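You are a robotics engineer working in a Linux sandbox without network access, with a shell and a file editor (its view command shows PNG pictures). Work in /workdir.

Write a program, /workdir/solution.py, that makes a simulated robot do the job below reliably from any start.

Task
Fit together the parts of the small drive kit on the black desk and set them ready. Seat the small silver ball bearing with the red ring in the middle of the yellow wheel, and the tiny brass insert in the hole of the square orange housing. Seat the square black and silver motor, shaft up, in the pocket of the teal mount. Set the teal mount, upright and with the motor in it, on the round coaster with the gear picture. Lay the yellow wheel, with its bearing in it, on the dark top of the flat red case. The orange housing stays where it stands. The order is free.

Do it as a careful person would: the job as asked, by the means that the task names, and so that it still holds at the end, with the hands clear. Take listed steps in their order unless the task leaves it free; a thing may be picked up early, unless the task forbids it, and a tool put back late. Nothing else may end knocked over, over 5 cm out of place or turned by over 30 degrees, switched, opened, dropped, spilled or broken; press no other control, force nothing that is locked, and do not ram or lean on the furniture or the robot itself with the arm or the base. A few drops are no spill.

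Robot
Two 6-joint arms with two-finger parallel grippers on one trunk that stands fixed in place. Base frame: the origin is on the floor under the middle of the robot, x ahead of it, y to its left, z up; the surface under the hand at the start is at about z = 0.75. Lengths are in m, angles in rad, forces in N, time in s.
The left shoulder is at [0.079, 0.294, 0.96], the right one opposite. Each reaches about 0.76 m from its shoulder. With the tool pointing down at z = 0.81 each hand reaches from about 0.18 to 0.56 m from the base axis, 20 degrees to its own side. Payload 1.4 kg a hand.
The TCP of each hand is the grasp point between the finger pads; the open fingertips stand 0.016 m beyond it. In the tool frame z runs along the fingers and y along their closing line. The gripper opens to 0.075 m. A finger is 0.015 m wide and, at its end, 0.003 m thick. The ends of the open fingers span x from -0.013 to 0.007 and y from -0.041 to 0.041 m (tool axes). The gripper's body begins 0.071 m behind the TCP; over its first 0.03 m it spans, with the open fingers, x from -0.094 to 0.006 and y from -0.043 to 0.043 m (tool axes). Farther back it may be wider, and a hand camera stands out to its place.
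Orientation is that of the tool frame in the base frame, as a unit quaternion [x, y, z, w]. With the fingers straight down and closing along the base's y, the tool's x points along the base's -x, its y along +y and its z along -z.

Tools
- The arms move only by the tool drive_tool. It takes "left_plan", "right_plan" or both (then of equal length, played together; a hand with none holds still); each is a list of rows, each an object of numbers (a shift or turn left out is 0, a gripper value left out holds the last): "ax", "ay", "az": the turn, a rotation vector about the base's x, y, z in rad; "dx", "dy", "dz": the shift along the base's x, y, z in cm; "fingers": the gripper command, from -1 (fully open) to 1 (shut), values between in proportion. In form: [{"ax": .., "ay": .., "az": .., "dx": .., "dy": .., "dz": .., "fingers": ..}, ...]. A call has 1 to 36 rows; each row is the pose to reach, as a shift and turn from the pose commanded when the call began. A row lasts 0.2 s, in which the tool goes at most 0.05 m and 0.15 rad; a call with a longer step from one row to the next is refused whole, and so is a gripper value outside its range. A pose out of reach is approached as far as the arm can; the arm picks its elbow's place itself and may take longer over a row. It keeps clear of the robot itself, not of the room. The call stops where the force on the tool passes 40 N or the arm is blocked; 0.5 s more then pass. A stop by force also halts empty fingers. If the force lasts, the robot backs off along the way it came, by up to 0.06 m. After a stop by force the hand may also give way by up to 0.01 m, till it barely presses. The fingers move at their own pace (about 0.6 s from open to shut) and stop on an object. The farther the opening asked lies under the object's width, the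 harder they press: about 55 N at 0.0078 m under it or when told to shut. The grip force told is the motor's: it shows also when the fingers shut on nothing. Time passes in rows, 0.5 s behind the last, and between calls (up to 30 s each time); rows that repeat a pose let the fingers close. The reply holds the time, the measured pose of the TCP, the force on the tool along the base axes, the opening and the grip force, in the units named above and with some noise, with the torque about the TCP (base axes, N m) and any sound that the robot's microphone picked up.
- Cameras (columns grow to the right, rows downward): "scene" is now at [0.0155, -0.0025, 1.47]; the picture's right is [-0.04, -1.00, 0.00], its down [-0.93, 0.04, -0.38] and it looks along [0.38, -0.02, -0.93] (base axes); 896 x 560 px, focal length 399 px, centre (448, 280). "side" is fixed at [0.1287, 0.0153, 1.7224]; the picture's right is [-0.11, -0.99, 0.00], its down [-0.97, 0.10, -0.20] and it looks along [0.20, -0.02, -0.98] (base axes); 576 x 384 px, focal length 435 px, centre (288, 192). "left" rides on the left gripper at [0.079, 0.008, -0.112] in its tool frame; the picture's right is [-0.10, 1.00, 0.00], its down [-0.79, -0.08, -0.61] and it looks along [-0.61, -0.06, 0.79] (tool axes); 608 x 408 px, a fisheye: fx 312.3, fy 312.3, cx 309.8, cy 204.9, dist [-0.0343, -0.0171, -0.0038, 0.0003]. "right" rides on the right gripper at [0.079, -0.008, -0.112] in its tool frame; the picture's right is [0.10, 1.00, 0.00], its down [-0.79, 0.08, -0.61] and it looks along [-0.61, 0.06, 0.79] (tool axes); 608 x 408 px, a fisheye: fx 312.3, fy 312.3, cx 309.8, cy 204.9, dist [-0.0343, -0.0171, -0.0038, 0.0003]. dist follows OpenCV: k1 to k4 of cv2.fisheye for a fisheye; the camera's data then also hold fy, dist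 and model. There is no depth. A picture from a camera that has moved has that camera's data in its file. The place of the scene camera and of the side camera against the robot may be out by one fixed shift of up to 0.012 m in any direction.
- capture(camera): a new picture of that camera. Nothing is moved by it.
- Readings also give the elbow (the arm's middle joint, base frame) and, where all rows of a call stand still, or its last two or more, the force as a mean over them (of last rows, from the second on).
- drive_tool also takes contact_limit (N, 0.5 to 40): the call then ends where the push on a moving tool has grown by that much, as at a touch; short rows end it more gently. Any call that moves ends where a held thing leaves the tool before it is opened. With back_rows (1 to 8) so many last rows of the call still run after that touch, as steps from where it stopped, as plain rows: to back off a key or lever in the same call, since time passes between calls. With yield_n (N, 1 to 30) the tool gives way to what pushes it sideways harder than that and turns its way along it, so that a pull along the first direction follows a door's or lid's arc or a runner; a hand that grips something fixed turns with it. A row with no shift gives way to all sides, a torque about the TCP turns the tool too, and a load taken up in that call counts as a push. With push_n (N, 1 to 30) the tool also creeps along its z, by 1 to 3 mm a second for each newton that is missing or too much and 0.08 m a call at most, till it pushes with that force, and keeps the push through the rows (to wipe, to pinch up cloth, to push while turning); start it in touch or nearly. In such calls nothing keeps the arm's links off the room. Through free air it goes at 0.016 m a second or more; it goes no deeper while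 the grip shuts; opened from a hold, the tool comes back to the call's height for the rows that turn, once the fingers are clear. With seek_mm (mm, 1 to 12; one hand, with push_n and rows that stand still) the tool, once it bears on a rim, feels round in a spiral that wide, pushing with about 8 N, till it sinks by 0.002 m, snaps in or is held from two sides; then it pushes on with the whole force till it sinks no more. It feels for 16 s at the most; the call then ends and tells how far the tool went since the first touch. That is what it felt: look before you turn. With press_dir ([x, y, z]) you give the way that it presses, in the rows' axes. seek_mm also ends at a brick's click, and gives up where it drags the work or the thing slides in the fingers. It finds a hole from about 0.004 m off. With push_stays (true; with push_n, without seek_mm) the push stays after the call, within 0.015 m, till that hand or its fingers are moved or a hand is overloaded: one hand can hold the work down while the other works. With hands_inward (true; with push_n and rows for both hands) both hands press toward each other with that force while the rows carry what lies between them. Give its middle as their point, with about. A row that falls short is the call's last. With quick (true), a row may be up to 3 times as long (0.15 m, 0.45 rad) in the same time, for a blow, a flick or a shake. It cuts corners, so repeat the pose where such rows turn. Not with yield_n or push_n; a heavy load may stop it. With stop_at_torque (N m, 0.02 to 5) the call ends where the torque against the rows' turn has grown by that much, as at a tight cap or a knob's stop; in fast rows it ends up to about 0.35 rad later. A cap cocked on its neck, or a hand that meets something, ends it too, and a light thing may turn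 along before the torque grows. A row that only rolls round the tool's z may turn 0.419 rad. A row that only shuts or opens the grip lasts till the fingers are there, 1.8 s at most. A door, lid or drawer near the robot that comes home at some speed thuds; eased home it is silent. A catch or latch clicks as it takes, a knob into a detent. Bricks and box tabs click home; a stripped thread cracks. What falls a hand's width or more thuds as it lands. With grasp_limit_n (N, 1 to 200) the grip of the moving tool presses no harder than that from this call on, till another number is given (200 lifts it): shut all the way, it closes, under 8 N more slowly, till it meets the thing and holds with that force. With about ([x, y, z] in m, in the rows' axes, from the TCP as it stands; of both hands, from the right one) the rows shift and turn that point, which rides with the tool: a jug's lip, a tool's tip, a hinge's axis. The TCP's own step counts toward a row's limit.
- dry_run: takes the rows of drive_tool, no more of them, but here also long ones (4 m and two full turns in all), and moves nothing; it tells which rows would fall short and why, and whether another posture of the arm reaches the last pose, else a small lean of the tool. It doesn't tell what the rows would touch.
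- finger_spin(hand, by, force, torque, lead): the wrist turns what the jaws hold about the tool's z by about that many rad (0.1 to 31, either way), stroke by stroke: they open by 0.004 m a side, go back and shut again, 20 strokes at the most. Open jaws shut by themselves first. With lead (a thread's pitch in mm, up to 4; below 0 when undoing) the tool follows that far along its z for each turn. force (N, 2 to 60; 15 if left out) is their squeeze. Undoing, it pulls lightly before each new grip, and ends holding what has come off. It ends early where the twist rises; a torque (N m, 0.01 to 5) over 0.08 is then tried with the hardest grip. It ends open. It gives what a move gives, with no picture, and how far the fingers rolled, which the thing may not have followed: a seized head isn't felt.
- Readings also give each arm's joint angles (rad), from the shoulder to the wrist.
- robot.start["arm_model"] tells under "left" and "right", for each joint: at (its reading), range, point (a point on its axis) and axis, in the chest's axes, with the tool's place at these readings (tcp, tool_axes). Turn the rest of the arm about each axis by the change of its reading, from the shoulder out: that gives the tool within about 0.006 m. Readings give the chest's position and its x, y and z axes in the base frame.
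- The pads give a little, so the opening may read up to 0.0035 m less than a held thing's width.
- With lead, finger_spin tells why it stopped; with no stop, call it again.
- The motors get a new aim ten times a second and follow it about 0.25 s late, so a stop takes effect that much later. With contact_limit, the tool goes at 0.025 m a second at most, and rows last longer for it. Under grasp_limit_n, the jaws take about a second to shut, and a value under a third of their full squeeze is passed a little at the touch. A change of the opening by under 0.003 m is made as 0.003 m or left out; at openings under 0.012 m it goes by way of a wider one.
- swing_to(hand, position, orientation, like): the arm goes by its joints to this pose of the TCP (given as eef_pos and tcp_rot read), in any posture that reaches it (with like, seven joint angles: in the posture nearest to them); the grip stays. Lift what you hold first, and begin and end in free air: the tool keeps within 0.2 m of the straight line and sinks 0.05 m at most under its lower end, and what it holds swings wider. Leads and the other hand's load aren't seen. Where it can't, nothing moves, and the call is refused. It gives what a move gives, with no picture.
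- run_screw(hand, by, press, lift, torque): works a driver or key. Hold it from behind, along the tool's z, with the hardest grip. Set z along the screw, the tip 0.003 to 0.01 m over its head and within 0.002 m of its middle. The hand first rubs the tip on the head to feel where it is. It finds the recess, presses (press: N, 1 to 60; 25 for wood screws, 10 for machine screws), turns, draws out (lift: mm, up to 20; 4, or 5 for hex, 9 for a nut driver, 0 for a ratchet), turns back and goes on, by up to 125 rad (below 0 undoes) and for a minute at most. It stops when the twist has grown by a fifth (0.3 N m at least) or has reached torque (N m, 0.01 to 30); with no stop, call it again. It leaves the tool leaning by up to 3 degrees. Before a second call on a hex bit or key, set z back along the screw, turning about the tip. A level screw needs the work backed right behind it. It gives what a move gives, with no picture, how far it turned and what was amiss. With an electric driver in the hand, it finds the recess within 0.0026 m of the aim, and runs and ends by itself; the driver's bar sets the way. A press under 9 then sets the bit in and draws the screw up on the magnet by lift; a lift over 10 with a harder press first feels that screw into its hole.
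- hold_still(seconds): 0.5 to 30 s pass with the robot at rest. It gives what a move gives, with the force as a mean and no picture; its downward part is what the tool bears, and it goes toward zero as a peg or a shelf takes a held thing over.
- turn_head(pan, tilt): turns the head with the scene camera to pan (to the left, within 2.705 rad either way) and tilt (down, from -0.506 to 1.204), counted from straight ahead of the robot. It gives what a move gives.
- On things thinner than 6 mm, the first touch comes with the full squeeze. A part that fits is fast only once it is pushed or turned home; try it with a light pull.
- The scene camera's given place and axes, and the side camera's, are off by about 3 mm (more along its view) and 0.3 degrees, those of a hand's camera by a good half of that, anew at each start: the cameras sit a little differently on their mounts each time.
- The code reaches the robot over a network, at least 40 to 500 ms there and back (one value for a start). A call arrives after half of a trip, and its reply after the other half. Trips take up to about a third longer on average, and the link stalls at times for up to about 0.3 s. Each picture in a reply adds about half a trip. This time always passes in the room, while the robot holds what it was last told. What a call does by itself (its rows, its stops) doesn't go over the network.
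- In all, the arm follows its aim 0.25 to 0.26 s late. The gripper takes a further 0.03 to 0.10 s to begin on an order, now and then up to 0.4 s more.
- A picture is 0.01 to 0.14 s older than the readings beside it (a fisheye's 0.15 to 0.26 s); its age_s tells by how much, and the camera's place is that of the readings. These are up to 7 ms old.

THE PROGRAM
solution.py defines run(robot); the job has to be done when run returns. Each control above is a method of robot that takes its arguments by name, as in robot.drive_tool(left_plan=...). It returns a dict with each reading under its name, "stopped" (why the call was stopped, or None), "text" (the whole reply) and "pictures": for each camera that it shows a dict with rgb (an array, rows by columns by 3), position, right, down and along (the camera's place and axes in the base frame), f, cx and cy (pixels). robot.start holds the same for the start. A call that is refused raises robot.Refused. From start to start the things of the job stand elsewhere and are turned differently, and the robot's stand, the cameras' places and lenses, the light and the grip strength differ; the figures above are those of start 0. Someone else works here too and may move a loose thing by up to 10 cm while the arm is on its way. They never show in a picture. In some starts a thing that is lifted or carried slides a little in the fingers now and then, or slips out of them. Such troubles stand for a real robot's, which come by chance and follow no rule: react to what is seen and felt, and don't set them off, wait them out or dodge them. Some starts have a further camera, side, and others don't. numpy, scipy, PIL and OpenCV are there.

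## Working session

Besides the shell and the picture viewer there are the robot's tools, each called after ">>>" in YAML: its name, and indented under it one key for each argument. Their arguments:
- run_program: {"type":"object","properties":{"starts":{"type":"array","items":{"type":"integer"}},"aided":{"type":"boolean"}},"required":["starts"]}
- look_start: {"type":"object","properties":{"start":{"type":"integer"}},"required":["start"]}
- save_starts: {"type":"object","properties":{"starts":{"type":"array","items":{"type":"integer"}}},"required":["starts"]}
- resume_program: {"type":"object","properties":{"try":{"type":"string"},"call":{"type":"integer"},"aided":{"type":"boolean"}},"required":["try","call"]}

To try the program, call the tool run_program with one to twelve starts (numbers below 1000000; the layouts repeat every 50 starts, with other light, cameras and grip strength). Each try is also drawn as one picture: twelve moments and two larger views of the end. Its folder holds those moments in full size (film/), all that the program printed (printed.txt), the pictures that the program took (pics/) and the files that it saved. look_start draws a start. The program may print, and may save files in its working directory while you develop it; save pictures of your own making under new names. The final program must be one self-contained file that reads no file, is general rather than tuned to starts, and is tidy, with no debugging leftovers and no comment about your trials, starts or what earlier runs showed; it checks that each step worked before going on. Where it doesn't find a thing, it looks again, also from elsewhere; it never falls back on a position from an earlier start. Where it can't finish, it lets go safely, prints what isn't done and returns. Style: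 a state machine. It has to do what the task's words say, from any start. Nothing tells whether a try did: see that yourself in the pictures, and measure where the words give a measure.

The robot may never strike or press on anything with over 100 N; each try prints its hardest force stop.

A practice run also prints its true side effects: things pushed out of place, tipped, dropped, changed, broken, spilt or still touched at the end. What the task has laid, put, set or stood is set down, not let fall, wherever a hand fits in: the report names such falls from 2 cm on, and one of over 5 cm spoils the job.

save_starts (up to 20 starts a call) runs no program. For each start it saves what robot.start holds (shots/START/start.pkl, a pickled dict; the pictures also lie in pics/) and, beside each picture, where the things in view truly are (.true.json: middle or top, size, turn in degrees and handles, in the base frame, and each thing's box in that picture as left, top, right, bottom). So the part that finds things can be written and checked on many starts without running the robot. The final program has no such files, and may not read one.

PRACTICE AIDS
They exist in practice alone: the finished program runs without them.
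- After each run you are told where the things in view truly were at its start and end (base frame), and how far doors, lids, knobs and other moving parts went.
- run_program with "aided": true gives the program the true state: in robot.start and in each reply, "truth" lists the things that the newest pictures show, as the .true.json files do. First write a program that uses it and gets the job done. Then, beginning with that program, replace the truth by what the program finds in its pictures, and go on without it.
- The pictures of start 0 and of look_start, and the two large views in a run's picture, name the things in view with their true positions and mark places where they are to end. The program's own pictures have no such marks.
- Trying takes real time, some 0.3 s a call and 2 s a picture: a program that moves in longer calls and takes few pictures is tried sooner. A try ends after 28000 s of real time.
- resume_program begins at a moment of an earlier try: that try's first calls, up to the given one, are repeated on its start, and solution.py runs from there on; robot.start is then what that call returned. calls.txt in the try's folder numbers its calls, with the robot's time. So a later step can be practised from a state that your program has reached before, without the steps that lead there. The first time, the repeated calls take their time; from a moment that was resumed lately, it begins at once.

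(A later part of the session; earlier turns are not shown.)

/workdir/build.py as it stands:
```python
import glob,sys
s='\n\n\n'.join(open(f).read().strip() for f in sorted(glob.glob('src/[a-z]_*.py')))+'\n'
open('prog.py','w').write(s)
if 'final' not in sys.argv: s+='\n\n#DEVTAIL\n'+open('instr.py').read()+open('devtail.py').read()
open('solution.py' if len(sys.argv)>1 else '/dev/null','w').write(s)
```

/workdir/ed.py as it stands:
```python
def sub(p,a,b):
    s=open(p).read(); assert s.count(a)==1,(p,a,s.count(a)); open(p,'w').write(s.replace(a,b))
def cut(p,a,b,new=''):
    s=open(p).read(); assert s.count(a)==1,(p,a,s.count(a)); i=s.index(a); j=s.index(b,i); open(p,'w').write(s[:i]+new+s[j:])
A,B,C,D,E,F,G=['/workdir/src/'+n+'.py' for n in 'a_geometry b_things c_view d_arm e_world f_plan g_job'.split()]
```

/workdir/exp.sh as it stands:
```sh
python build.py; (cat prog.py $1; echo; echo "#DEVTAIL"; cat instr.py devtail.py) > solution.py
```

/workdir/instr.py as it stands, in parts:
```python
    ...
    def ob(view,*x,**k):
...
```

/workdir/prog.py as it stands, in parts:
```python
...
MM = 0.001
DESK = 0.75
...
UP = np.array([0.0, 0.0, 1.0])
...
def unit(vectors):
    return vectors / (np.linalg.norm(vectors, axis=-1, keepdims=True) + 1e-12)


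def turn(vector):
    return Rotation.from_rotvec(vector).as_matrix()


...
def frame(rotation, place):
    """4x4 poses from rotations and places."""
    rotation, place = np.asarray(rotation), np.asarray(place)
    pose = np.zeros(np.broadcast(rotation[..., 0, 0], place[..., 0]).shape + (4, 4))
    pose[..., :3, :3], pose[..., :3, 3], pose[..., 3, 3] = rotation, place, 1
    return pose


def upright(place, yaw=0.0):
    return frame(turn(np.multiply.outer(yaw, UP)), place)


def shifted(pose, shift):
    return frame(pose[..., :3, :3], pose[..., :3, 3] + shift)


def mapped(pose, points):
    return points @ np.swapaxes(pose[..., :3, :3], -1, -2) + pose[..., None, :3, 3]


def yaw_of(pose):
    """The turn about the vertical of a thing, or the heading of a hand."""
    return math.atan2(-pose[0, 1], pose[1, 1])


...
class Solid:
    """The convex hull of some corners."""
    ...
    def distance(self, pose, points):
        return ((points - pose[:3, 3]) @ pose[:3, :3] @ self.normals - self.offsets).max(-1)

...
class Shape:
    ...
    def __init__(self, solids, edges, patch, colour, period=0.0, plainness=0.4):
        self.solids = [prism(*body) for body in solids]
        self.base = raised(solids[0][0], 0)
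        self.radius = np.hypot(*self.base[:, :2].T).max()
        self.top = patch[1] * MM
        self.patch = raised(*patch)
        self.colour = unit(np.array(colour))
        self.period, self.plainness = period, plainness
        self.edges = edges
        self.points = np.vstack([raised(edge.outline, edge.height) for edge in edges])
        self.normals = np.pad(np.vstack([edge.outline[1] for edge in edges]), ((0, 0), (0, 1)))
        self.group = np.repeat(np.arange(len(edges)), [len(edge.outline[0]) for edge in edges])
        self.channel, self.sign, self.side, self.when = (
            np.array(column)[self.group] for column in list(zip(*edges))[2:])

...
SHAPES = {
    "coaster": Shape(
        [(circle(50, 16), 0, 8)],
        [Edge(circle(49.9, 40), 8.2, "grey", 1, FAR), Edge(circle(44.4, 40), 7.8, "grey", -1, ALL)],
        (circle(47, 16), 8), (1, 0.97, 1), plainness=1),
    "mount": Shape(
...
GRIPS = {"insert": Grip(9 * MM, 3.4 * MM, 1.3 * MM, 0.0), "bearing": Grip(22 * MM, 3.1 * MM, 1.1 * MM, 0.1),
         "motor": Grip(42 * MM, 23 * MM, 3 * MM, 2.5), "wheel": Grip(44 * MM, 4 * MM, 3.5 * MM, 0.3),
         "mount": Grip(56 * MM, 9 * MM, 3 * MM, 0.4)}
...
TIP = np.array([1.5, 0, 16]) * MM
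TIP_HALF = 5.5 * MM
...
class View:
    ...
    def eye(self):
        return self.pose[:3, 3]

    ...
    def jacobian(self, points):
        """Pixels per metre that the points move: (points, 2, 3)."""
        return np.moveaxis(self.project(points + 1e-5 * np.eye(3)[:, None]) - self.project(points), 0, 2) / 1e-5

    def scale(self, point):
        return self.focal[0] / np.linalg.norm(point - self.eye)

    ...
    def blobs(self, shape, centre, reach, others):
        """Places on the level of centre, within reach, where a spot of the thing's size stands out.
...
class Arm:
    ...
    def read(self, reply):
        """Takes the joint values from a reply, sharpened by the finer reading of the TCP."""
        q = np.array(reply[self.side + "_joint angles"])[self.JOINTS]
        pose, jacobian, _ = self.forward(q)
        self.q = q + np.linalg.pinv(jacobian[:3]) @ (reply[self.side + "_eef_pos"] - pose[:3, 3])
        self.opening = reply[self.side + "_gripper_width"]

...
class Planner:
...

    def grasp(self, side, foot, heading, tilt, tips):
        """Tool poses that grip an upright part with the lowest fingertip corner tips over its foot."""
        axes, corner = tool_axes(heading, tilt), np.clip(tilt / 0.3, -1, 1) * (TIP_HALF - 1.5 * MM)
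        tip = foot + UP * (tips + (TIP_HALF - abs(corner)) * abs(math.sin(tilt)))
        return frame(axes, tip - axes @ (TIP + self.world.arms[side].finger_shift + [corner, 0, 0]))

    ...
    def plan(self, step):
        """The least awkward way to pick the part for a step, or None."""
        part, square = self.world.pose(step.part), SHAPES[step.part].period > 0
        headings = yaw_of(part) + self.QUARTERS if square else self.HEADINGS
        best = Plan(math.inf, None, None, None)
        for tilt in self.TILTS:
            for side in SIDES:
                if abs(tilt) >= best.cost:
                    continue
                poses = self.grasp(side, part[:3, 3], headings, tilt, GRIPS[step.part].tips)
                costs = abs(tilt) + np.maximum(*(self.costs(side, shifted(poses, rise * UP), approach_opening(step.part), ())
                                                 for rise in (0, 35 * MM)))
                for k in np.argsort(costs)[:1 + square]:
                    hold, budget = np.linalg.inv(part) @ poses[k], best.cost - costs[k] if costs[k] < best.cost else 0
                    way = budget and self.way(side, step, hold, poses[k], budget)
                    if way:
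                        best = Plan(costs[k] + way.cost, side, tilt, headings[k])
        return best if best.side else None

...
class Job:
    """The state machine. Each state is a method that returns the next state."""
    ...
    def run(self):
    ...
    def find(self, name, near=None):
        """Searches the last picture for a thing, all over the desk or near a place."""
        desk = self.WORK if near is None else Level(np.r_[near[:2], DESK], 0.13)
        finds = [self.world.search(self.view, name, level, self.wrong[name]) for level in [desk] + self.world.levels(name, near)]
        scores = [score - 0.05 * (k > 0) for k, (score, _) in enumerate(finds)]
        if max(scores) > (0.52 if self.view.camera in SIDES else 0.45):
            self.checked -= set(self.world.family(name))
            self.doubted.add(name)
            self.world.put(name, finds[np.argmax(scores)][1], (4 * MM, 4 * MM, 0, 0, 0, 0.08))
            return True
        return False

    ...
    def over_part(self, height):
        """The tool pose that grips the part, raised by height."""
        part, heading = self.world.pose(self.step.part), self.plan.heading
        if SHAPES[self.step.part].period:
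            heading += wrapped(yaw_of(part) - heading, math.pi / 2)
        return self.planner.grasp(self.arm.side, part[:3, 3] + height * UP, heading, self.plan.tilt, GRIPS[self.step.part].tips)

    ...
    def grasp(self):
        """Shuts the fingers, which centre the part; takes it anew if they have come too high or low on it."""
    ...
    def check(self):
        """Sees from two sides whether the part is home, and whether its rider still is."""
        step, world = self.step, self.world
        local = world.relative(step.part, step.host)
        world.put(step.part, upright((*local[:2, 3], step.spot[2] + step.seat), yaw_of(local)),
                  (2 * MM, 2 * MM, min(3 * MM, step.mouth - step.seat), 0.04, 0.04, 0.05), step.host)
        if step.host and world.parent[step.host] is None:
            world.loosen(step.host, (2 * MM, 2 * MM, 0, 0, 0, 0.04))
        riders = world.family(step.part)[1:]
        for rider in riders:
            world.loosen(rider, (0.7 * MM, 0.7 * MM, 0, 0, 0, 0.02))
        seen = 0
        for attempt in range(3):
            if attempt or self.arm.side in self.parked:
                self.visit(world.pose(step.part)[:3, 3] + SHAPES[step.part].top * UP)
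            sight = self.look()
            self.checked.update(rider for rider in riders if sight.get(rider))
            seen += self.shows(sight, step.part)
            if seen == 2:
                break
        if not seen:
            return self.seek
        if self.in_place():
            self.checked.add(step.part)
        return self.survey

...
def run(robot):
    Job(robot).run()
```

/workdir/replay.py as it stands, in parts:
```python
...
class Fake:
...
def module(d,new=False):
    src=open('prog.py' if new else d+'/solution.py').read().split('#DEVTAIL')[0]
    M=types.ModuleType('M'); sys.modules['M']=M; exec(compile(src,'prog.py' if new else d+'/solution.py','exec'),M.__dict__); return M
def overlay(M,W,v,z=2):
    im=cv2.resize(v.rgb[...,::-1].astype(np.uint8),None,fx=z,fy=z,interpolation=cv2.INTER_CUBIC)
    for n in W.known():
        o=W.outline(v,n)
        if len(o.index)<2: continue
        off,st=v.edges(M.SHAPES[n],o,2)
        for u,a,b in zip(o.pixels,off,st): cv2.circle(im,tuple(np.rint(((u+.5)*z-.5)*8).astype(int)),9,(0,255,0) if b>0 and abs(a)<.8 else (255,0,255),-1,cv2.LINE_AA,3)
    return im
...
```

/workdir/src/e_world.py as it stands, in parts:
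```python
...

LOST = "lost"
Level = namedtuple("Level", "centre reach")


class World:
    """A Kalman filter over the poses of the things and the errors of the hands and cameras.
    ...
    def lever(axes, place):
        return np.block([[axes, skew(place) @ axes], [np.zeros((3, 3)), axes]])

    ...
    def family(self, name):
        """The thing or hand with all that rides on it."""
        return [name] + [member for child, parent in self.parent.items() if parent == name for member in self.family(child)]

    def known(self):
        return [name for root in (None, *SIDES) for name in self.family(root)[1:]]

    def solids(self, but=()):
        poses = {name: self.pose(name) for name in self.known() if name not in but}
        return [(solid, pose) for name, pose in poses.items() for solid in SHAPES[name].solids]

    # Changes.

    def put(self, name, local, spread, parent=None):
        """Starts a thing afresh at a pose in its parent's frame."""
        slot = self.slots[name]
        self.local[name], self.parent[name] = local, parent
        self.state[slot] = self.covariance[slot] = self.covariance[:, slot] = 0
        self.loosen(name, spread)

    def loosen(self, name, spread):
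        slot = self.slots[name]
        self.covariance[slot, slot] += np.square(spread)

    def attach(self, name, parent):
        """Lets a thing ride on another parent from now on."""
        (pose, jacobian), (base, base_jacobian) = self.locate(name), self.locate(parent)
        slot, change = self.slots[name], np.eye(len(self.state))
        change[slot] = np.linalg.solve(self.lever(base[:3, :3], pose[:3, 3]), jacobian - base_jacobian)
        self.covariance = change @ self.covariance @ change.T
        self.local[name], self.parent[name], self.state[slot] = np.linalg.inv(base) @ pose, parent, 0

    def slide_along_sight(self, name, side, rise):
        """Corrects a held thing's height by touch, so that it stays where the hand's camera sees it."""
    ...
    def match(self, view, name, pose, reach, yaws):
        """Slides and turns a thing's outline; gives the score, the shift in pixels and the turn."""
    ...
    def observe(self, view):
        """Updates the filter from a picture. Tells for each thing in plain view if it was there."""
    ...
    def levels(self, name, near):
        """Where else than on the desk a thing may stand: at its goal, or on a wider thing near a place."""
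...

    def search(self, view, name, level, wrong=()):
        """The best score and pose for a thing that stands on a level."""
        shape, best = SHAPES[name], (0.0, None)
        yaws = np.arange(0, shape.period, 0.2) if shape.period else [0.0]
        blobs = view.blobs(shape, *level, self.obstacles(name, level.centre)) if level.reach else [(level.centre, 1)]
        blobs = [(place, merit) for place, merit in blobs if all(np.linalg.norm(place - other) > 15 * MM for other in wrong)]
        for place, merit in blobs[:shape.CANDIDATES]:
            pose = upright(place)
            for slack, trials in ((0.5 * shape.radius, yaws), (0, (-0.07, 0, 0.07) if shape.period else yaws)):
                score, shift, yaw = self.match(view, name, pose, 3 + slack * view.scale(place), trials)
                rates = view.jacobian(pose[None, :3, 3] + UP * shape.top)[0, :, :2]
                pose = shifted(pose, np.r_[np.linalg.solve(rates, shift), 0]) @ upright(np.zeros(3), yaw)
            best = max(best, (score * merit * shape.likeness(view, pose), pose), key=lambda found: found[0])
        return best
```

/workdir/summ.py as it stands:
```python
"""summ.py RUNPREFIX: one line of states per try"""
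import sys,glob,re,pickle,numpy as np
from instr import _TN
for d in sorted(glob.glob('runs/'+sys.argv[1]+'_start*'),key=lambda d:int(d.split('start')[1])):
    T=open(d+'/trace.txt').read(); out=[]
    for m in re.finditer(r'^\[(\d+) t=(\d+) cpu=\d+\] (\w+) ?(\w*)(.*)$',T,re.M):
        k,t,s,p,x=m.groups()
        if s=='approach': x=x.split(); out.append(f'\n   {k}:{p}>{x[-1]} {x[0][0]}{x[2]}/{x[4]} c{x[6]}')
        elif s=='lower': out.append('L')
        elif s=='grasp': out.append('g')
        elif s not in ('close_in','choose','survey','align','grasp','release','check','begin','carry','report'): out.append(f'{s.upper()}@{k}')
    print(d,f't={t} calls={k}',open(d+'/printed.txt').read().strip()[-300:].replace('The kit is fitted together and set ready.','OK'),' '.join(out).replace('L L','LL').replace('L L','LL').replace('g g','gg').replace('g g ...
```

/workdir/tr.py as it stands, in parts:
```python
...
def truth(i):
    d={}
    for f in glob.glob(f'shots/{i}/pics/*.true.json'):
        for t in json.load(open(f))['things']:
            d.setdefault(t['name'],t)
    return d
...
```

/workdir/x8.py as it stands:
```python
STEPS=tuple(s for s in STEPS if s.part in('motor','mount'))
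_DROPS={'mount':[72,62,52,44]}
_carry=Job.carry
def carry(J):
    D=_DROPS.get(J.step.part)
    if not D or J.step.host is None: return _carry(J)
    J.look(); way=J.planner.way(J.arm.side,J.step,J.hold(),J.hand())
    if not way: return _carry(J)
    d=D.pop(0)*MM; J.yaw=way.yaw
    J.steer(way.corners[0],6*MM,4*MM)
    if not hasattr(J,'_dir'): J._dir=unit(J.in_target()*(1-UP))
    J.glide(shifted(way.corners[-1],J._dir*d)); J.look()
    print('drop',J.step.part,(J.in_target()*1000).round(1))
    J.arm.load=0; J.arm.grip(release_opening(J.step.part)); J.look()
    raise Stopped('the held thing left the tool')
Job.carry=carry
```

>>> run_program:
  starts: [39,18]
  aided: true

```text
start 39: the program ran to its end; ended at 397 s after 253 calls; force stops 0; side effects: none; picture: runs/024_start39/film.png
truly, at the start (base frame, m): ball bearing middle [0.44, 0.106, 0.753], turned -165.0 degrees; idler wheel middle [0.263, 0.154, 0.758], turned 9.0 degrees; threaded insert middle [0.507, 0.173, 0.754], turned -69.0 degrees; sensor housing middle [0.353, 0.128, 0.762], turned -27.0 degrees; stepper motor middle [0.318, -0.169, 0.78], turned 136.0 degrees; motor mount middle [0.308, -0.056, 0.762], turned -132.0 degrees; coaster middle [0.454, -0.07, 0.754], turned -25.0 degrees; memory card case middle [0.547, 0.101, 0.76], turned -177.0 degrees; mouse mat middle [0.432, 0.42, 0.751], turned -48.0 degrees; computer mouse middle [0.47, 0.46, 0.771], turned -40.0 degrees; marker pen middle [0.678, 0.077, 0.845], turned 0.0 degrees; moon lamp power button middle [0.638, -0.162, 0.806], slid to -0.0 (shut 0.0, open 0.002); moon lamp middle [0.685, -0.135, 0.893], turned -60.0 degrees; marker pen middle [0.678, 0.043, 0.835], turned 0.0 degrees; marker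 pen middle [0.712, 0.077, 0.85], turned 0.0 degrees; upright monitor power button middle [0.72, 0.208, 0.809], slid to -0.0 (shut 0.0, open 0.002)
truly, at the end (base frame, m): ball bearing middle [0.44, 0.106, 0.753], turned -165.0 degrees; idler wheel middle [0.263, 0.154, 0.758], turned 9.0 degrees; threaded insert middle [0.507, 0.173, 0.754], turned -69.0 degrees; sensor housing middle [0.353, 0.128, 0.762], turned -27.0 degrees; stepper motor middle [0.331, 0.039, 0.78], turned -136.0 degrees; motor mount middle [0.386, -0.043, 0.768], turned -165.0 degrees; coaster middle [0.462, -0.068, 0.754], turned -24.0 degrees; memory card case middle [0.547, 0.101, 0.76], turned -177.0 degrees; mouse mat middle [0.432, 0.42, 0.751], turned -48.0 degrees; computer mouse middle [0.47, 0.46, 0.771], turned -40.0 degrees; small printer print head middle [0.51, -0.505, 0.778], slid to 0.0 (shut -0.135, open 0.005); keyboard enter key middle [0.242, 0.708, 0.772], slid to -0.0 (shut 0.0, open 0.002); small printer arm middle [0.531, -0.51, 0.777], slid to -0.0003 (shut -0.112, open 0.08); keyboard escape key middle [0.268, 0.738, 0.772], slid to -0.0 (shut 0.0, open 0.002); wide monitor power button middle [0.597, 0.571, 0.924], slid to -0.0 (shut 0.0, open 0.002); keyboard middle [0.172, 0.76, 0.762], turned -41.0 degrees
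truly, parts that move: moon lamp power button slides from 0 (shut) to 2 (open) mm: -0 at the start, -0 to -0 on the way, -0 at the end; upright monitor power button slides from 0 (shut) to 2 (open) mm: -0 at the start, -0 to -0 on the way, -0 at the end; wide monitor power button slides from 0 (shut) to 2 (open) mm: -0 at the start, -0 to -0 on the way, -0 at the end; small printer print head slides from -135 (shut) to 5 (open) mm: 0 at the start, 0 to 0 on the way, 0 at the end; small printer arm slides from -112 (shut) to 80 (open) mm: -0.3 at the start, -0.3 to -0.3 on the way, -0.3 at the end; small printer bed slides from -10 (shut) to 120 (open) mm: -0 at the start, -0 to -0 on the way, -0 at the end; keyboard enter key slides from 0 (shut) to 2 (open) mm: -0 at the start, -0 to -0 on the way, -0 at the end; keyboard escape key slides from 0 (shut) to 2 (open) mm: -0 at the start, -0 to -0 on the way, -0 at the end
Not done: the motor is not in the mount.
Not done: the mount is not on the coaster.

start 18: the program ran to its end; ended at 367 s after 219 calls; force stops 0; side effects: none; picture: runs/024_start18/film.png
truly, at the start (base frame, m): ball bearing middle [0.535, 0.143, 0.753], turned -76.0 degrees; idler wheel middle [0.449, 0.169, 0.758], turned -72.0 degrees; sensor housing middle [0.413, 0.083, 0.762], turned -121.0 degrees; stepper motor middle [0.484, -0.177, 0.78], turned -24.0 degrees; motor mount middle [0.395, -0.02, 0.762], turned 177.0 degrees; coaster middle [0.521, -0.027, 0.754], turned -109.0 degrees; memory card case middle [0.63, 0.12, 0.76], turned 0.0 degrees; mouse mat middle [0.532, 0.42, 0.751], turned -48.0 degrees
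truly, at the end (base frame, m): ball bearing middle [0.535, 0.143, 0.753], turned -76.0 degrees; idler wheel middle [0.449, 0.169, 0.758], turned -72.0 degrees; sensor housing middle [0.413, 0.083, 0.762], turned -121.0 degrees; stepper motor middle [0.452, -0.022, 0.79], turned -59.0 degrees; motor mount middle [0.456, -0.023, 0.768], turned -147.0 degrees; coaster middle [0.527, -0.027, 0.754], turned -110.0 degrees; memory card case middle [0.63, 0.12, 0.76], turned 0.0 degrees; mouse mat middle [0.532, 0.42, 0.751], turned -48.0 degrees; keyboard enter key middle [0.342, 0.708, 0.772], slid to -0.0 (shut 0.0, open 0.002); computer mouse middle [0.57, 0.46, 0.771], turned -40.0 degrees; keyboard escape key middle [0.368, 0.738, 0.772], slid to -0.0 (shut 0.0, open 0.002); keyboard middle [0.272, 0.76, 0.762], turned -41.0 degrees; keyboard space key middle [0.2, 0.769, 0.772], slid to -0.0 (shut 0.0, open 0.002); small printer print head middle [0.61, -0.505, 0.778], slid to 0.0 (shut -0.135, open 0.005); small printer arm middle [0.631, -0.51, 0.777], slid to -0.0003 (shut -0.112, open 0.08)
truly, parts that move: keyboard enter key slides from 0 (shut) to 2 (open) mm: -0 at the start, -0 to -0 on the way, -0 at the end; keyboard escape key slides from 0 (shut) to 2 (open) mm: -0 at the start, -0 to -0 on the way, -0 at the end; keyboard space key slides from 0 (shut) to 2 (open) mm: -0 at the start, -0 to -0 on the way, -0 at the end; small printer print head slides from -135 (shut) to 5 (open) mm: 0 at the start, 0 to 0 on the way, 0 at the end; small printer arm slides from -112 (shut) to 80 (open) mm: -0.3 at the start, -0.3 to -0.3 on the way, -0.3 at the end; small printer bed slides from -10 (shut) to 120 (open) mm: -0 at the start, -0 to -0 on the way, -0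 at the end; moon lamp power button slides from 0 (shut) to 2 (open) mm: -0 at the start, -0 to -0 on the way, -0 at the end
drop mount [-73.    3.6  25.2]
drop mount [-61.8   0.2  23.5]
Not done: the motor is not in the mount.
Not done: the mount is not on the coaster.
```

```bash
cd /workdir && python summ.py 024; grep -v ' grip \| follow n\| nudge' runs/024_start18/trace.txt | awk '/carry mount/{f=1} f' | cut -c1-170 | head -70
```

```text
runs/024_start18 t=366 calls=219 drop mount [-73.    3.6  25.2]
drop mount [-61.8   0.2  23.5]
Not done: the motor is not in the mount.
Not done: the mount is not on the coaster. 
   4:motor>mount r0/335 c0.25 g L 
   39:mount>coaster r20/-3 c0.63 g RECOVER@57 SEEK@57 INSPECT@71 MAKE_WAY@75 
   75:motor>None r0/120 c0.68 g L INSPECT@108 INSPECT@112 MAKE_WAY@116 
   116:mount>None r8/29 c0.44 g L 
   149:motor>mount r0/45 c0.21 g L 
   187:mount>coaster r20/30 c0.61 g RECOVER@205 SEEK@205 MAKE_WAY@219
runs/024_start39 t=396 calls=253 Not done: the motor is not in the mount.
Not done: the mount is not on the coaster. 
   4:motor>mount r0/46 c0.21 g L 
   39:mount>coaster r0/48 c0.30 g RECOVER@54 SEEK@54 
   68:motor>mount r0/334 c1.31 g SEEK_HOST@85 LLLLLL SEEK_HOST@134 PUT_DOWN@136 L INSPECT@162 MAKE_WAY@166 
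   166:motor>None l0/-75 c0.22 g L INSPECT@196 INSPECT@200 INSPECT@204 INSPECT@208 INSPECT@212 INSPECT@216 INSPECT@220 INSPECT@224 INSPECT@228 INSPECT@232 MAKE_WAY@236 
   236:mount>None r0/16 c0.30 SEEK@243 INSPECT@249 MAKE_WAY@253
[51 t=82 cpu=7] carry mount
   52 right coa whe hou bea mou mot | p-h [-128.6 -1.2 9.5] lean [0.9 0.8] yaw -3.6 in [8.8 -0.1 25.6] w 55.2 TRUE [-128.1 -1.9 9.5]
   55 right coa whe hou cas ins mou mot | p-h [-61.1 40.1 25.2] lean [0.3 -0.2] yaw 30.0 in [8.9 -0.2 25.6] w 55.2 TRUE [-60.9 40.5 25.5]
   57 right coa whe hou cas ins !MOT | p-h [-60.9 40.3 25.3] lean [0.2 -0.2] yaw 30.0 in [8.9 -0.2 25.6] w 68.0 TRUE [-61.8 41.0 5.5]
[57 t=89 cpu=7] recover mount
[57 t=89 cpu=7] seek mount
   61 right coa whe hou cas ins
     search mount 0.18 [405.1 -58.7 750.0] true [447.0 -23.0 768.0]
     search mount 0.03 [604.6 27.4 758.0] true [447.0 -23.0 768.0]
   63 right coa whe hou cas bea ins
     search mount 0.50 [446.8 -23.0 750.0] true [447.0 -23.0 768.0]
     search mount 0.02 [457.8 -20.0 758.0] true [447.0 -23.0 768.0]
[63 t=98 cpu=8] survey mount
   65 scene coa whe hou cas bea ins
     search mount 0.80 [451.9 -28.1 750.0] true [447.0 -23.0 768.0]
     search mount 0.03 [600.7 34.1 758.0] true [447.0 -23.0 768.0]
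   65 scene coa mou mot whe hou cas bea ins
[65 t=104 cpu=9] choose mount
[65 t=104 cpu=9] check motor
   67 right coa mot whe hou cas bea ins | p-h [0.4 1.5 5.4] lean [-1.0 3.8] yaw -0.2 tip-p [35.7 -1.3 88.8] TRUE [-2.0 0.0 10.0]
   69 right coa mot whe hou cas bea ins | p-h [1.4 1.4 8.1] lean [2.3 0.9] yaw 0.0 tip-p [42.0 -22.1 84.8] TRUE [-0.7 1.9 10.0]
[69 t=114 cpu=9] survey motor
   71 scene coa mou mot whe hou cas bea ins
[71 t=120 cpu=10] choose motor
[71 t=120 cpu=10] inspect motor
   73 right coa mot whe hou cas bea ins | p-h [-2.7 2.2 8.2] lean [0.0 2.8] yaw 0.4 tip-p [35.7 -1.3 85.4] TRUE [-2.0 0.0 10.0]
[73 t=126 cpu=11] survey motor
   75 scene coa mou mot whe hou cas bea ins
[75 t=132 cpu=11] choose motor
[75 t=132 cpu=12] make_way motor
[75 t=132 cpu=12] approach motor right tilt 0 head 120 cost 0.68 -> None
   77 right coa mou mot hou cas bea ins
   80 right coa mou mot hou cas bea ins
   82 right coa mou mot hou cas bea ins
[82 t=145 cpu=13] close_in motor
   84 right coa mou mot hou cas bea ins
[84 t=147 cpu=13] grasp motor
   86 right !COA hou cas bea ins mot
[87 t=152 cpu=13] carry motor
   88 right !COA mou hou cas bea ins mot
   89 scene mou whe hou cas bea
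[91 t=159 cpu=14] align motor
   92 right coa mou whe hou bea mot
   94 right coa mou hou mot
   96 right coa mou hou mot
[96 t=164 cpu=14] lower motor
[97 t=166 cpu=14] release motor
[102 t=173 cpu=14] check motor
   103 right coa mou hou mot
   106 right coa !MOU whe hou cas mot ins
[106 t=179 cpu=15] survey motor
   108 scene coa mou whe hou cas mot bea ins
[108 t=185 cpu=15] choose motor
[108 t=185 cpu=16] inspect motor
   110 right coa !MOU whe hou cas bea ins | tip-p [102.8 -46.5 96.4] fs [-0.5 -0.7 -0.2]
[110 t=192 cpu=16] survey motor
   112 scene coa whe hou cas mot bea ins
     search mount 0.72 [449.1 -27.9 750.0] true [448.0 -24.0 768.0]
     search mount 0.02 [598.1 33.8 758.0] true [448.0 -24.0 768.0]
   112 scene coa mou whe hou cas mot bea ins
[112 t=197 cpu=17] choose motor
[112 t=197 cpu=17] inspect motor
   114 right coa mou whe hou cas bea ins | tip-p [103.3 -48.9 92.8] fs [-0.5 -0.7 -0.2]
[114 t=204 cpu=18] survey motor
   116 scene coa mou whe hou cas mot bea ins
[116 t=209 cpu=18] choose motor
[116 t=209 cpu=19] make_way motor
[116 t=209 cpu=19] approach mount right tilt 8 head 29 cost 0.44 -> None
   118 right coa mou whe hou cas mot ins
   121 right coa mou whe hou cas mot ins
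```

View /workdir/runs/024_start18/film.png

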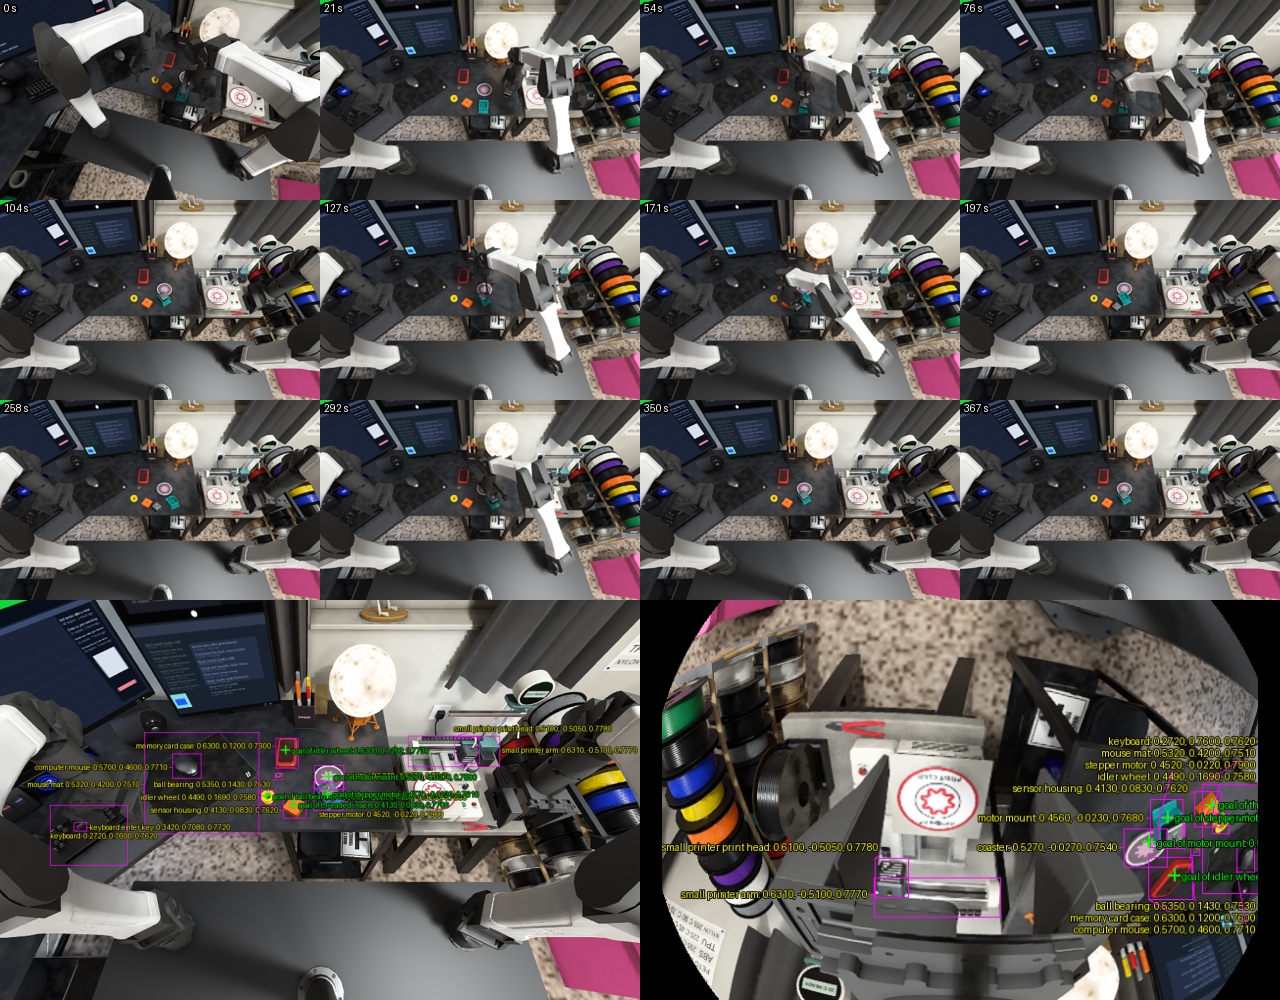

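```bash
cd /workdir
cat > /tmp/e2.py <<'E'
from ed import *
sub(A,'''def shifted(pose, shift):''','''def leaning(place, axis):
    """The pose at a place whose z is tipped straight over to the axis."""
    return frame(turn(unit(np.cross(UP, axis)) * math.acos(min(axis[2], 1))), place)


def shifted(pose, shift):''')
sub(B,'''        self.top = patch[1] * MM
''','''        steps = np.linspace(-self.radius, self.radius, 41)
        grid = np.stack(np.meshgrid(steps, steps, 0), -1).reshape(-1, 3)
        self.sole = grid[self.solids[0].distance(np.eye(4), grid + 1 * MM * UP) < 0]
        self.top = patch[1] * MM
''')
sub(E,'''    def put(self, name, local, spread, parent=None):
        """Starts a thing afresh at a pose in its parent's frame."""
        slot = self.slots[name]
        self.local[name], self.parent[name] = local, parent
        self.state[slot] = self.covariance[slot] = self.covariance[:, slot] = 0
        self.loosen(name, spread)

    def loosen(self, name, spread):
        slot = self.slots[name]
        self.covariance[slot, slot] += np.square(spread)
''','''    def put(self, name, local, spread, parent=None):
        """Starts a thing afresh at a pose in its parent's frame."""
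        slot = self.slots[name]
        self.local[name], self.parent[name] = local, parent
        self.state[slot] = self.covariance[slot] = self.covariance[:, slot] = 0
        self.loosen(name, spread)

    def loosen(self, name, spread, pivot=(0, 0, 0)):
        """Makes a thing's pose less certain by these shifts, and these turns about a pivot."""
        slot, moves = self.slots[name], self.lever(np.eye(3), pivot) * spread
        self.covariance[np.ix_(slot, slot)] += moves @ moves.T

    def stand(self, name, pose):
        """Starts a thing where it was found. If it touches another, it may lean on that one."""
        self.put(name, pose, (4 * MM, 4 * MM, 0, 0, 0, 0.08))
        tipped = self.settled(name, pose, 2 * MM)
        if tipped[2, 2] < LEVEL:
            base = SHAPES[name].base @ tipped[:3, :3].T
            self.loosen(name, (0, 0, 0.5 * MM, 0.07, 0.07, 0), base[base[:, 2].argmin()])
''')
sub(E,'''    # Changes.
''','''    def settled(self, name, pose, margin):
        """How a thing would rest on the desk and on the things under it, if these were wider by margin."""
        middle = np.r_[pose[:2, 3], DESK]
        sole = mapped(upright(middle, yaw_of(pose)), SHAPES[name].sole)
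        points = [sole, [middle - UP]]
        for solid, where in self.solids(self.family(name)):
            tops = sole + (mapped(where, solid.corners)[:, 2].max() - DESK) * UP
            points.append(tops[solid.distance(where, tops - 3.5 * MM * UP) < margin])
        hull = Solid(np.vstack(points) - middle)
        heights = np.where(hull.normals[2] > 0.01, hull.offsets / np.maximum(hull.normals[2], 0.01), np.inf)
        return leaning(middle + heights.min() * UP, hull.normals[:, heights.argmin()]) @ upright(np.zeros(3), yaw_of(pose))

    # Changes.
''')
sub(E,'''LOST = "lost"
''','''LOST = "lost"
LEVEL, TOPPLED = np.cos(np.radians([2.5, 30]))
''')
cut(E,'''        for place, merit in blobs[:shape.CANDIDATES]:''','''            best = max(best, (score * merit''','''        fine = (-0.07, 0, 0.07) if shape.period else yaws
        for place, merit in blobs[:shape.CANDIDATES]:
            score, pose = self.fit(view, name, upright(place), 0.5 * shape.radius, yaws)
            for _ in range(2 * (level.reach > 0)):
                tipped = self.settled(name, pose, -1.5 * MM)
                if TOPPLED < tipped[2, 2] < LEVEL:
                    score, pose = self.fit(view, name, tipped, 0.2 * shape.radius, fine)
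            score, pose = self.fit(view, name, pose, 0, fine)
''')
sub(E,'''    def search(self, view, name, level, wrong=()):''','''    def fit(self, view, name, pose, slack, yaws):
        """The score and the pose of a thing's best match within slack of a pose and on its level."""
        score, shift, yaw = self.match(view, name, pose, 3 + slack * view.scale(pose[:3, 3]), yaws)
        rates = view.jacobian(mapped(pose, UP * SHAPES[name].top))[0, :, :2]
        return score, shifted(pose, np.r_[np.linalg.solve(rates, shift), 0]) @ upright(np.zeros(3), yaw)

    def search(self, view, name, level, wrong=()):''')
sub(F,'''    def grasp(self, side, foot, heading, tilt, tips):
        """Tool poses that grip an upright part with the lowest fingertip corner tips over its foot."""''','''    def grasp(self, side, part, heading, tilt, tips):
        """Tool poses that grip a part at this pose with the lowest fingertip corner tips over its foot."""''')
sub(F,'''        tip = foot + UP * (tips + (TIP_HALF - abs(corner)) * abs(math.sin(tilt)))
        return frame(axes, tip - axes @ (TIP + self.world.arms[side].finger_shift + [corner, 0, 0]))''','''        tip = UP * (tips + (TIP_HALF - abs(corner)) * abs(math.sin(tilt)))
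        place = tip - axes @ (TIP + self.world.arms[side].finger_shift + [corner, 0, 0])
        return leaning(part[:3, 3], part[:3, 2]) @ frame(axes, place)''')
sub(F,"self.grasp(side, part[:3, 3], headings,","self.grasp(side, part, headings,")
sub(G,"self.planner.grasp(self.arm.side, part[:3, 3] + height * UP, heading, self.plan.tilt, GRIPS[self.step.part].tips)","self.planner.grasp(self.arm.side, part, heading, self.plan.tilt, GRIPS[self.step.part].tips + height)")
sub(G,"self.world.put(name, finds[np.argmax(scores)][1], (4 * MM, 4 * MM, 0, 0, 0, 0.08))","self.world.stand(name, finds[np.argmax(scores)][1])")
E
PYTHONPATH=. python /tmp/e2.py && python build.py && export OMP_NUM_THREADS=1 OPENBLAS_NUM_THREADS=1 && cat > q10.py <<'E'
"""q10.py RUN k [k2..]: at picture k of an (old) replay, search for `name` with the new code and observe the following pictures"""
import sys,copy; from replay import *
d=sys.argv[1]; name=sys.argv[2]; K=[int(x) for x in sys.argv[3].split(',')]
N=module(d,True); M=module(d); F=Fake(d); J=M.Job(F); W=J.world; ob=W.observe; done=set()
for c in (N.World,): pass
def conv(W):
    X=N.World.__new__(N.World); X.__dict__=dict(W.__dict__); X.state=W.state.copy(); X.covariance=W.covariance.copy(); X.local=dict(W.local); X.parent=dict(W.parent); X.last_look=dict(W.last_look); return X
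def o(view):
    s=ob(view)
    if F.k in K and F.k not in done:
        done.add(F.k); X=conv(W); X.parent[name]=N.LOST; T=np.array(F.truth[TN[name]]['centre']); t=time.time()
        L=[N.Level(np.r_[T[:2]+.02,.75],.13)]+X.levels(name,T)
        for l in L:
            sc,p=X.search(view,name,l)
            if p is None: continue
            c=lambda p:(N.mapped(p,N.UP*F.truth[TN[name]]['size'][2]/2)[0]-T)*1000
            print(F.k,view.camera,'level',round(l.centre[2],3),'score %.2f'%sc,'err',c(p),'lean',np.degrees(p[:2,2]),end=' ')
            if sc>.4:
                Y=conv(X); Y.stand(name,p); r=Y.observe(view); p=Y.pose(name); print('-> seen',r.get(name),'err',c(p),'lean',np.degrees(p[:2,2]),end='')
            print()
        if F.k==max(K): raise End()
    return s
W.observe=o
if d[5:8]=='024':
    M.STEPS=M.STEPS
try: J.run()
except End: pass
E
timeout 280 python q10.py runs/024_start18 mount 61,63,65,67,69,73,112,114,209,211,213,215,217 & timeout 280 python q10.py runs/024_start39 mount 56,57,58,59,60,61,62,63,64,65,66,67,68 > /tmp/o39; wait; echo; cat /tmp/o39
```

```text
drop mount [-73.    3.6  25.2]
61 right level 0.75 score 0.12 err [-41.9 -35.5  -5.5] lean [0. 0.] 
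61 right level 0.758 score 0.03 err [157.6  50.4   2.5] lean [0. 0.] 
63 right level 0.75 score 0.78 err [ 0.7 -2.8 -0.3] lean [-6.   0.1] -> seen None err [ 0.7 -2.8 -0.3] lean [-6.   0.1]
63 right level 0.758 score 0.71 err [ 0.9 -3.3 -0.1] lean [-6.3 -0. ] -> seen None err [ 0.9 -3.3 -0.1] lean [-6.3 -0. ]
65 scene level 0.75 score 0.82 err [ 2.  -3.9 -0.2] lean [-6.1 -0.4] -> seen None err [ 2.  -3.9 -0.2] lean [-6.1 -0.4]
65 scene level 0.758 score 0.03 err [151.6  59.8  -1.2] lean [-9.5  1. ] 
67 right level 0.75 score 0.73 err [ 1.5 -2.7 -0.2] lean [-6.2 -0. ] -> seen None err [ 1.5 -2.7 -0.2] lean [-6.2 -0. ]
67 right level 0.758 score 0.03 err [165.4  26.8  -0.7] lean [ 4.8 -9.5] 
69 right level 0.75 score 0.03 err [-59.  128.7  11.7] lean [-16.9  10.3] 
69 right level 0.758 score 0.02 err [32.8 63.9  4.8] lean [10.3 -9.4] 
73 right level 0.75 score 0.25 err [ 5.4  0.3 -0.3] lean [-7.1 -0.7] 
73 right level 0.758 score 0.02 err [161.1  27.3   2.5] lean [0. 0.] 
DIVERGED 84 capture drive_tool

58 right level 0.75 score 0.04 err [-44.3  26.5  -4.5] lean [0. 0.] 
58 right level 0.758 score 0.01 err [133.3 -34.8   2.4] lean [ 7.8 -5.4] 
60 right level 0.75 score 0.79 err [11.1  0.   0.3] lean [-5.6  0.5] -> seen None err [11.1  0.   0.3] lean [-5.6  0.5]
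60 right level 0.758 score 0.31 err [11.8 -0.2  0.3] lean [-5.7  0.1] 
62 scene level 0.75 score 0.76 err [12.7  1.2  0.3] lean [-6.1  2.6] -> seen True err [12.7  1.2  0.3] lean [-6.1  2.6]
62 scene level 0.758 score 0.02 err [172.5 -48.5   3.5] lean [0. 0.] 
64 right level 0.75 score 0.75 err [10.7 -1.3  0.3] lean [-5.6  0. ] -> seen None err [10.7 -1.3  0.3] lean [-5.6  0. ]
64 right level 0.758 score 0.01 err [173.9  42.    3.5] lean [0. 0.] 
66 right level 0.75 score 0.04 err [-48.3  10.1  -4.5] lean [0. 0.] 
66 right level 0.758 score 0.39 err [14.2  7.6  0.3] lean [-5.9  3. ] 
68 scene level 0.75 score 0.77 err [12.8  0.7  0.3] lean [-5.6  0. ] -> seen True err [12.8  0.7  0.3] lean [-5.6  0. ]
68 scene level 0.758 score 0.02 err [175.8  43.7   3.5] lean [0. 0.] 
```

```bash
cd /workdir && export OMP_NUM_THREADS=1 OPENBLAS_NUM_THREADS=1 && sed -i "s/X.state=W.state.copy();/X.__dict__.pop('observe',0); X.state=W.state.copy();/" q10.py && python - <<'E'
s=open('q10.py').read()
s=s.replace("""end='')
            print()""","""end='')
                ims.append(cv2.resize(overlay(N,Y,view,2),(608,408),interpolation=cv2.INTER_AREA)); grid(ims,min(3,len(ims)),'v/a.png')
            print()""").replace("done=set()","done=set(); ims=[]; from z import grid")
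open('q10.py','w').write(s)
E
timeout 280 python q10.py runs/024_start18 mount 63,65,67 | grep 'level 0.75 '; timeout 280 python q10.py runs/024_start39 mount 58,60,62,64  | grep 'level 0.75 '; grep -n -B3 -A12 STOPPED runs/024_start39/trace.txt | cut -c1-170
```

```text
63 right level 0.75 score 0.78 err [ 0.7 -2.8 -0.3] lean [-6.   0.1] -> seen True err [ 0.9 -3.  -0.3] lean [-5.9  0.8]
65 scene level 0.75 score 0.82 err [ 2.  -3.9 -0.2] lean [-6.1 -0.4] -> seen True err [ 1.2 -4.1  0.5] lean [-6.8  1.5]
67 right level 0.75 score 0.66 err [ 1.9 -2.8 -0.1] lean [-6.4  0.4] -> seen True err [ 1.6 -2.5 -0.7] lean [-5.3  0.5]
58 right level 0.75 score 0.04 err [-44.3  26.5  -4.5] lean [0. 0.] 
60 right level 0.75 score 0.79 err [11.1  0.   0.3] lean [-5.6  0.5] -> seen True err [11.9  0.7 -1. ] lean [-3.4  2.2]
62 scene level 0.75 score 0.76 err [12.7  1.2  0.3] lean [-6.1  2.6] -> seen True err [12.6  0.  -1. ] lean [-4.8  1.7]
64 right level 0.75 score 0.76 err [10.7 -1.3  0.3] lean [-5.6  0. ] -> seen True err [11.7 -1.2 -1. ] lean [-4.5  1.5]
78-[51 t=68 cpu=6] carry mount
79-   52 right coa whe mou mot | p-h [-88.0 116.5 10.9] lean [0.7 0.3] yaw -42.5 in [1.6 -0.1 25.2] w 55.1 TRUE [-87.5 116.4 10.5]
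80-      53 follow n3 err [-1.1 -0.6 -2.5] went [-1.0 -0.6 8.7] F[-0.5 -0.6 -4.4] w 55.1
81:      54 follow STOPPED stopped in row 21 (right hand): the held thing left the tool; the commanded pose is now the measured one
82-[54 t=75 cpu=6] recover mount
83-[54 t=75 cpu=6] seek mount
84-      55 grip [75.0] went [-1.0 -0.2 0.1] F[-2.6 -1.4 0.3] w 74.9
85-      56 follow n7 err [-1.9 -1.2 -2.6] went [-1.6 -1.1 59.0] F[-0.7 -0.6 -1.5] w 74.9
86-      57 grip [75.0] went [-0.3 -0.0 0.1] F[3.4 1.0 0.6] w 74.9
87-   58 right coa cas bea ins
88-     search mount 0.04 [328.5 -42.8 750.0] true [373.0 -69.0 767.0]
89-     search mount 0.01 [511.7 -103.3 758.0] true [373.0 -69.0 767.0]
90-      59 follow n11 err [-0.3 1.1 -0.5] went [30.0 -78.1 2.6] F[-0.2 0.8 -0.5] w 74.9
91-   60 right coa hou cas bea ins
92-     search mount 0.74 [383.8 -67.8 750.0] true [373.0 -69.0 767.0]
93-     search mount 0.03 [394.9 -59.9 758.0] true [373.0 -69.0 767.0]
```

View /workdir/v/a.png

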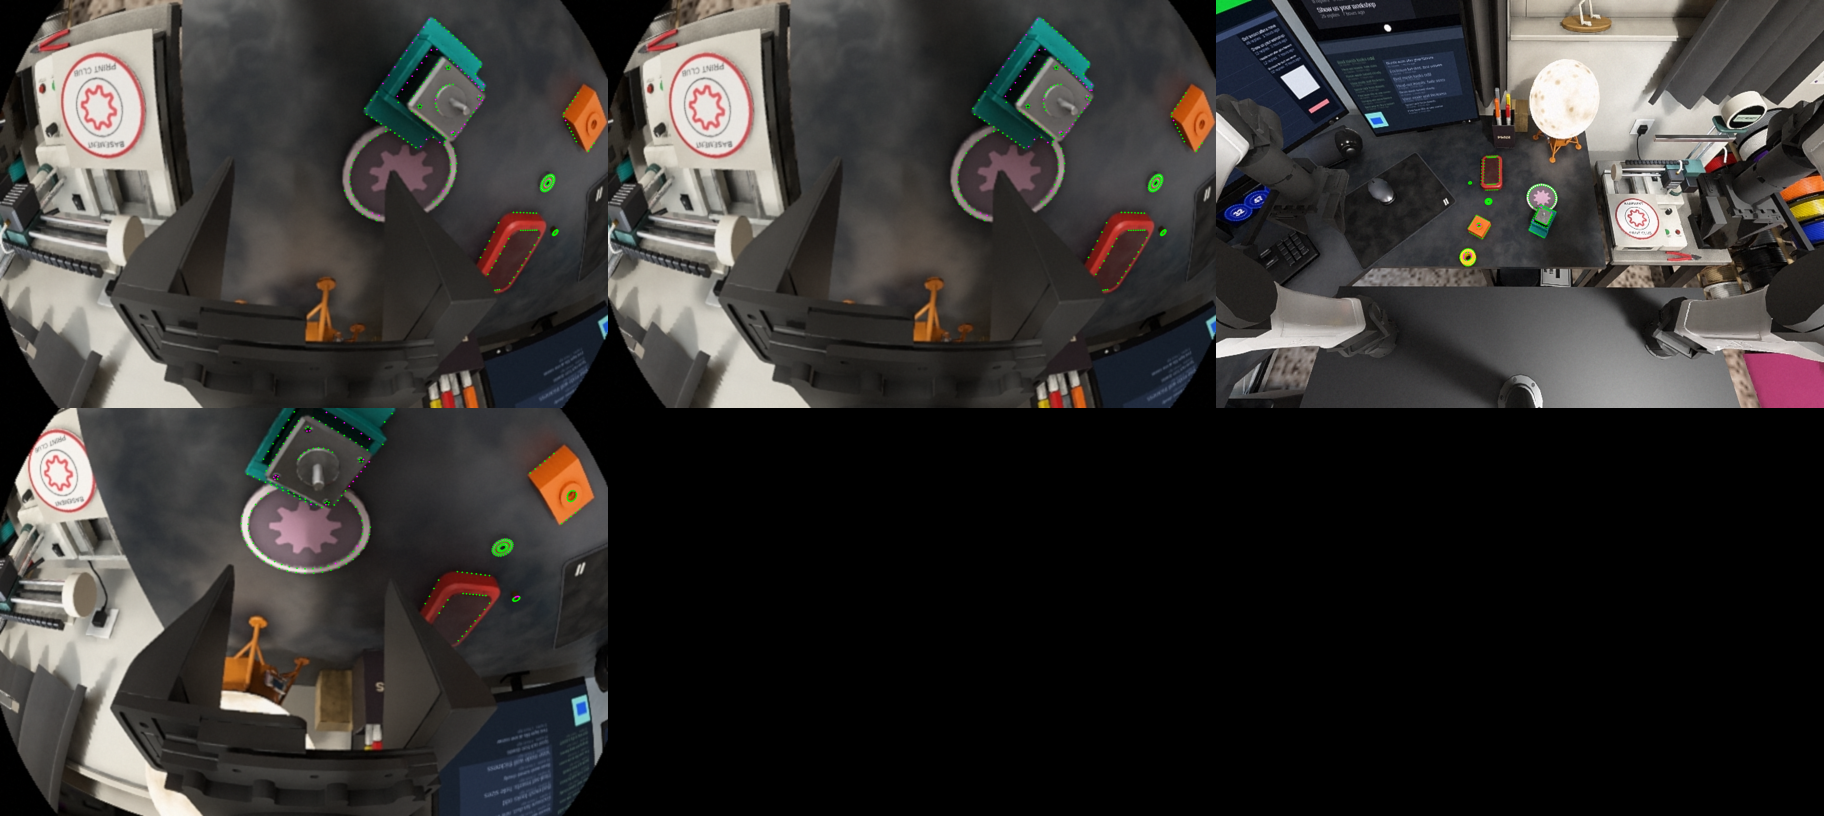

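```bash
cd /workdir && cat > /tmp/e3.py <<'E'
from ed import *
sub(E,'''        tipped = self.settled(name, pose, 2 * MM)
''','''        self.loosen_riders(name)
        tipped = self.settled(name, pose, 2 * MM)
''')
sub(E,'''    def stand(self, name, pose):''','''    def loosen_riders(self, name):
        for rider in self.family(name)[1:]:
            self.loosen(rider, (1 * MM, 1 * MM, 0, 0, 0, 0.03))

    def stand(self, name, pose):''')
sub(G,'''        riders = world.family(step.part)[1:]
        for rider in riders:
            world.loosen(rider, (0.7 * MM, 0.7 * MM, 0, 0, 0, 0.02))
        seen = 0
''','''        world.loosen_riders(step.part)
        riders, seen = world.family(step.part)[1:], 0
''')
E
PYTHONPATH=. python /tmp/e3.py && sh exp.sh x8.py
```

```text
(no output)
```

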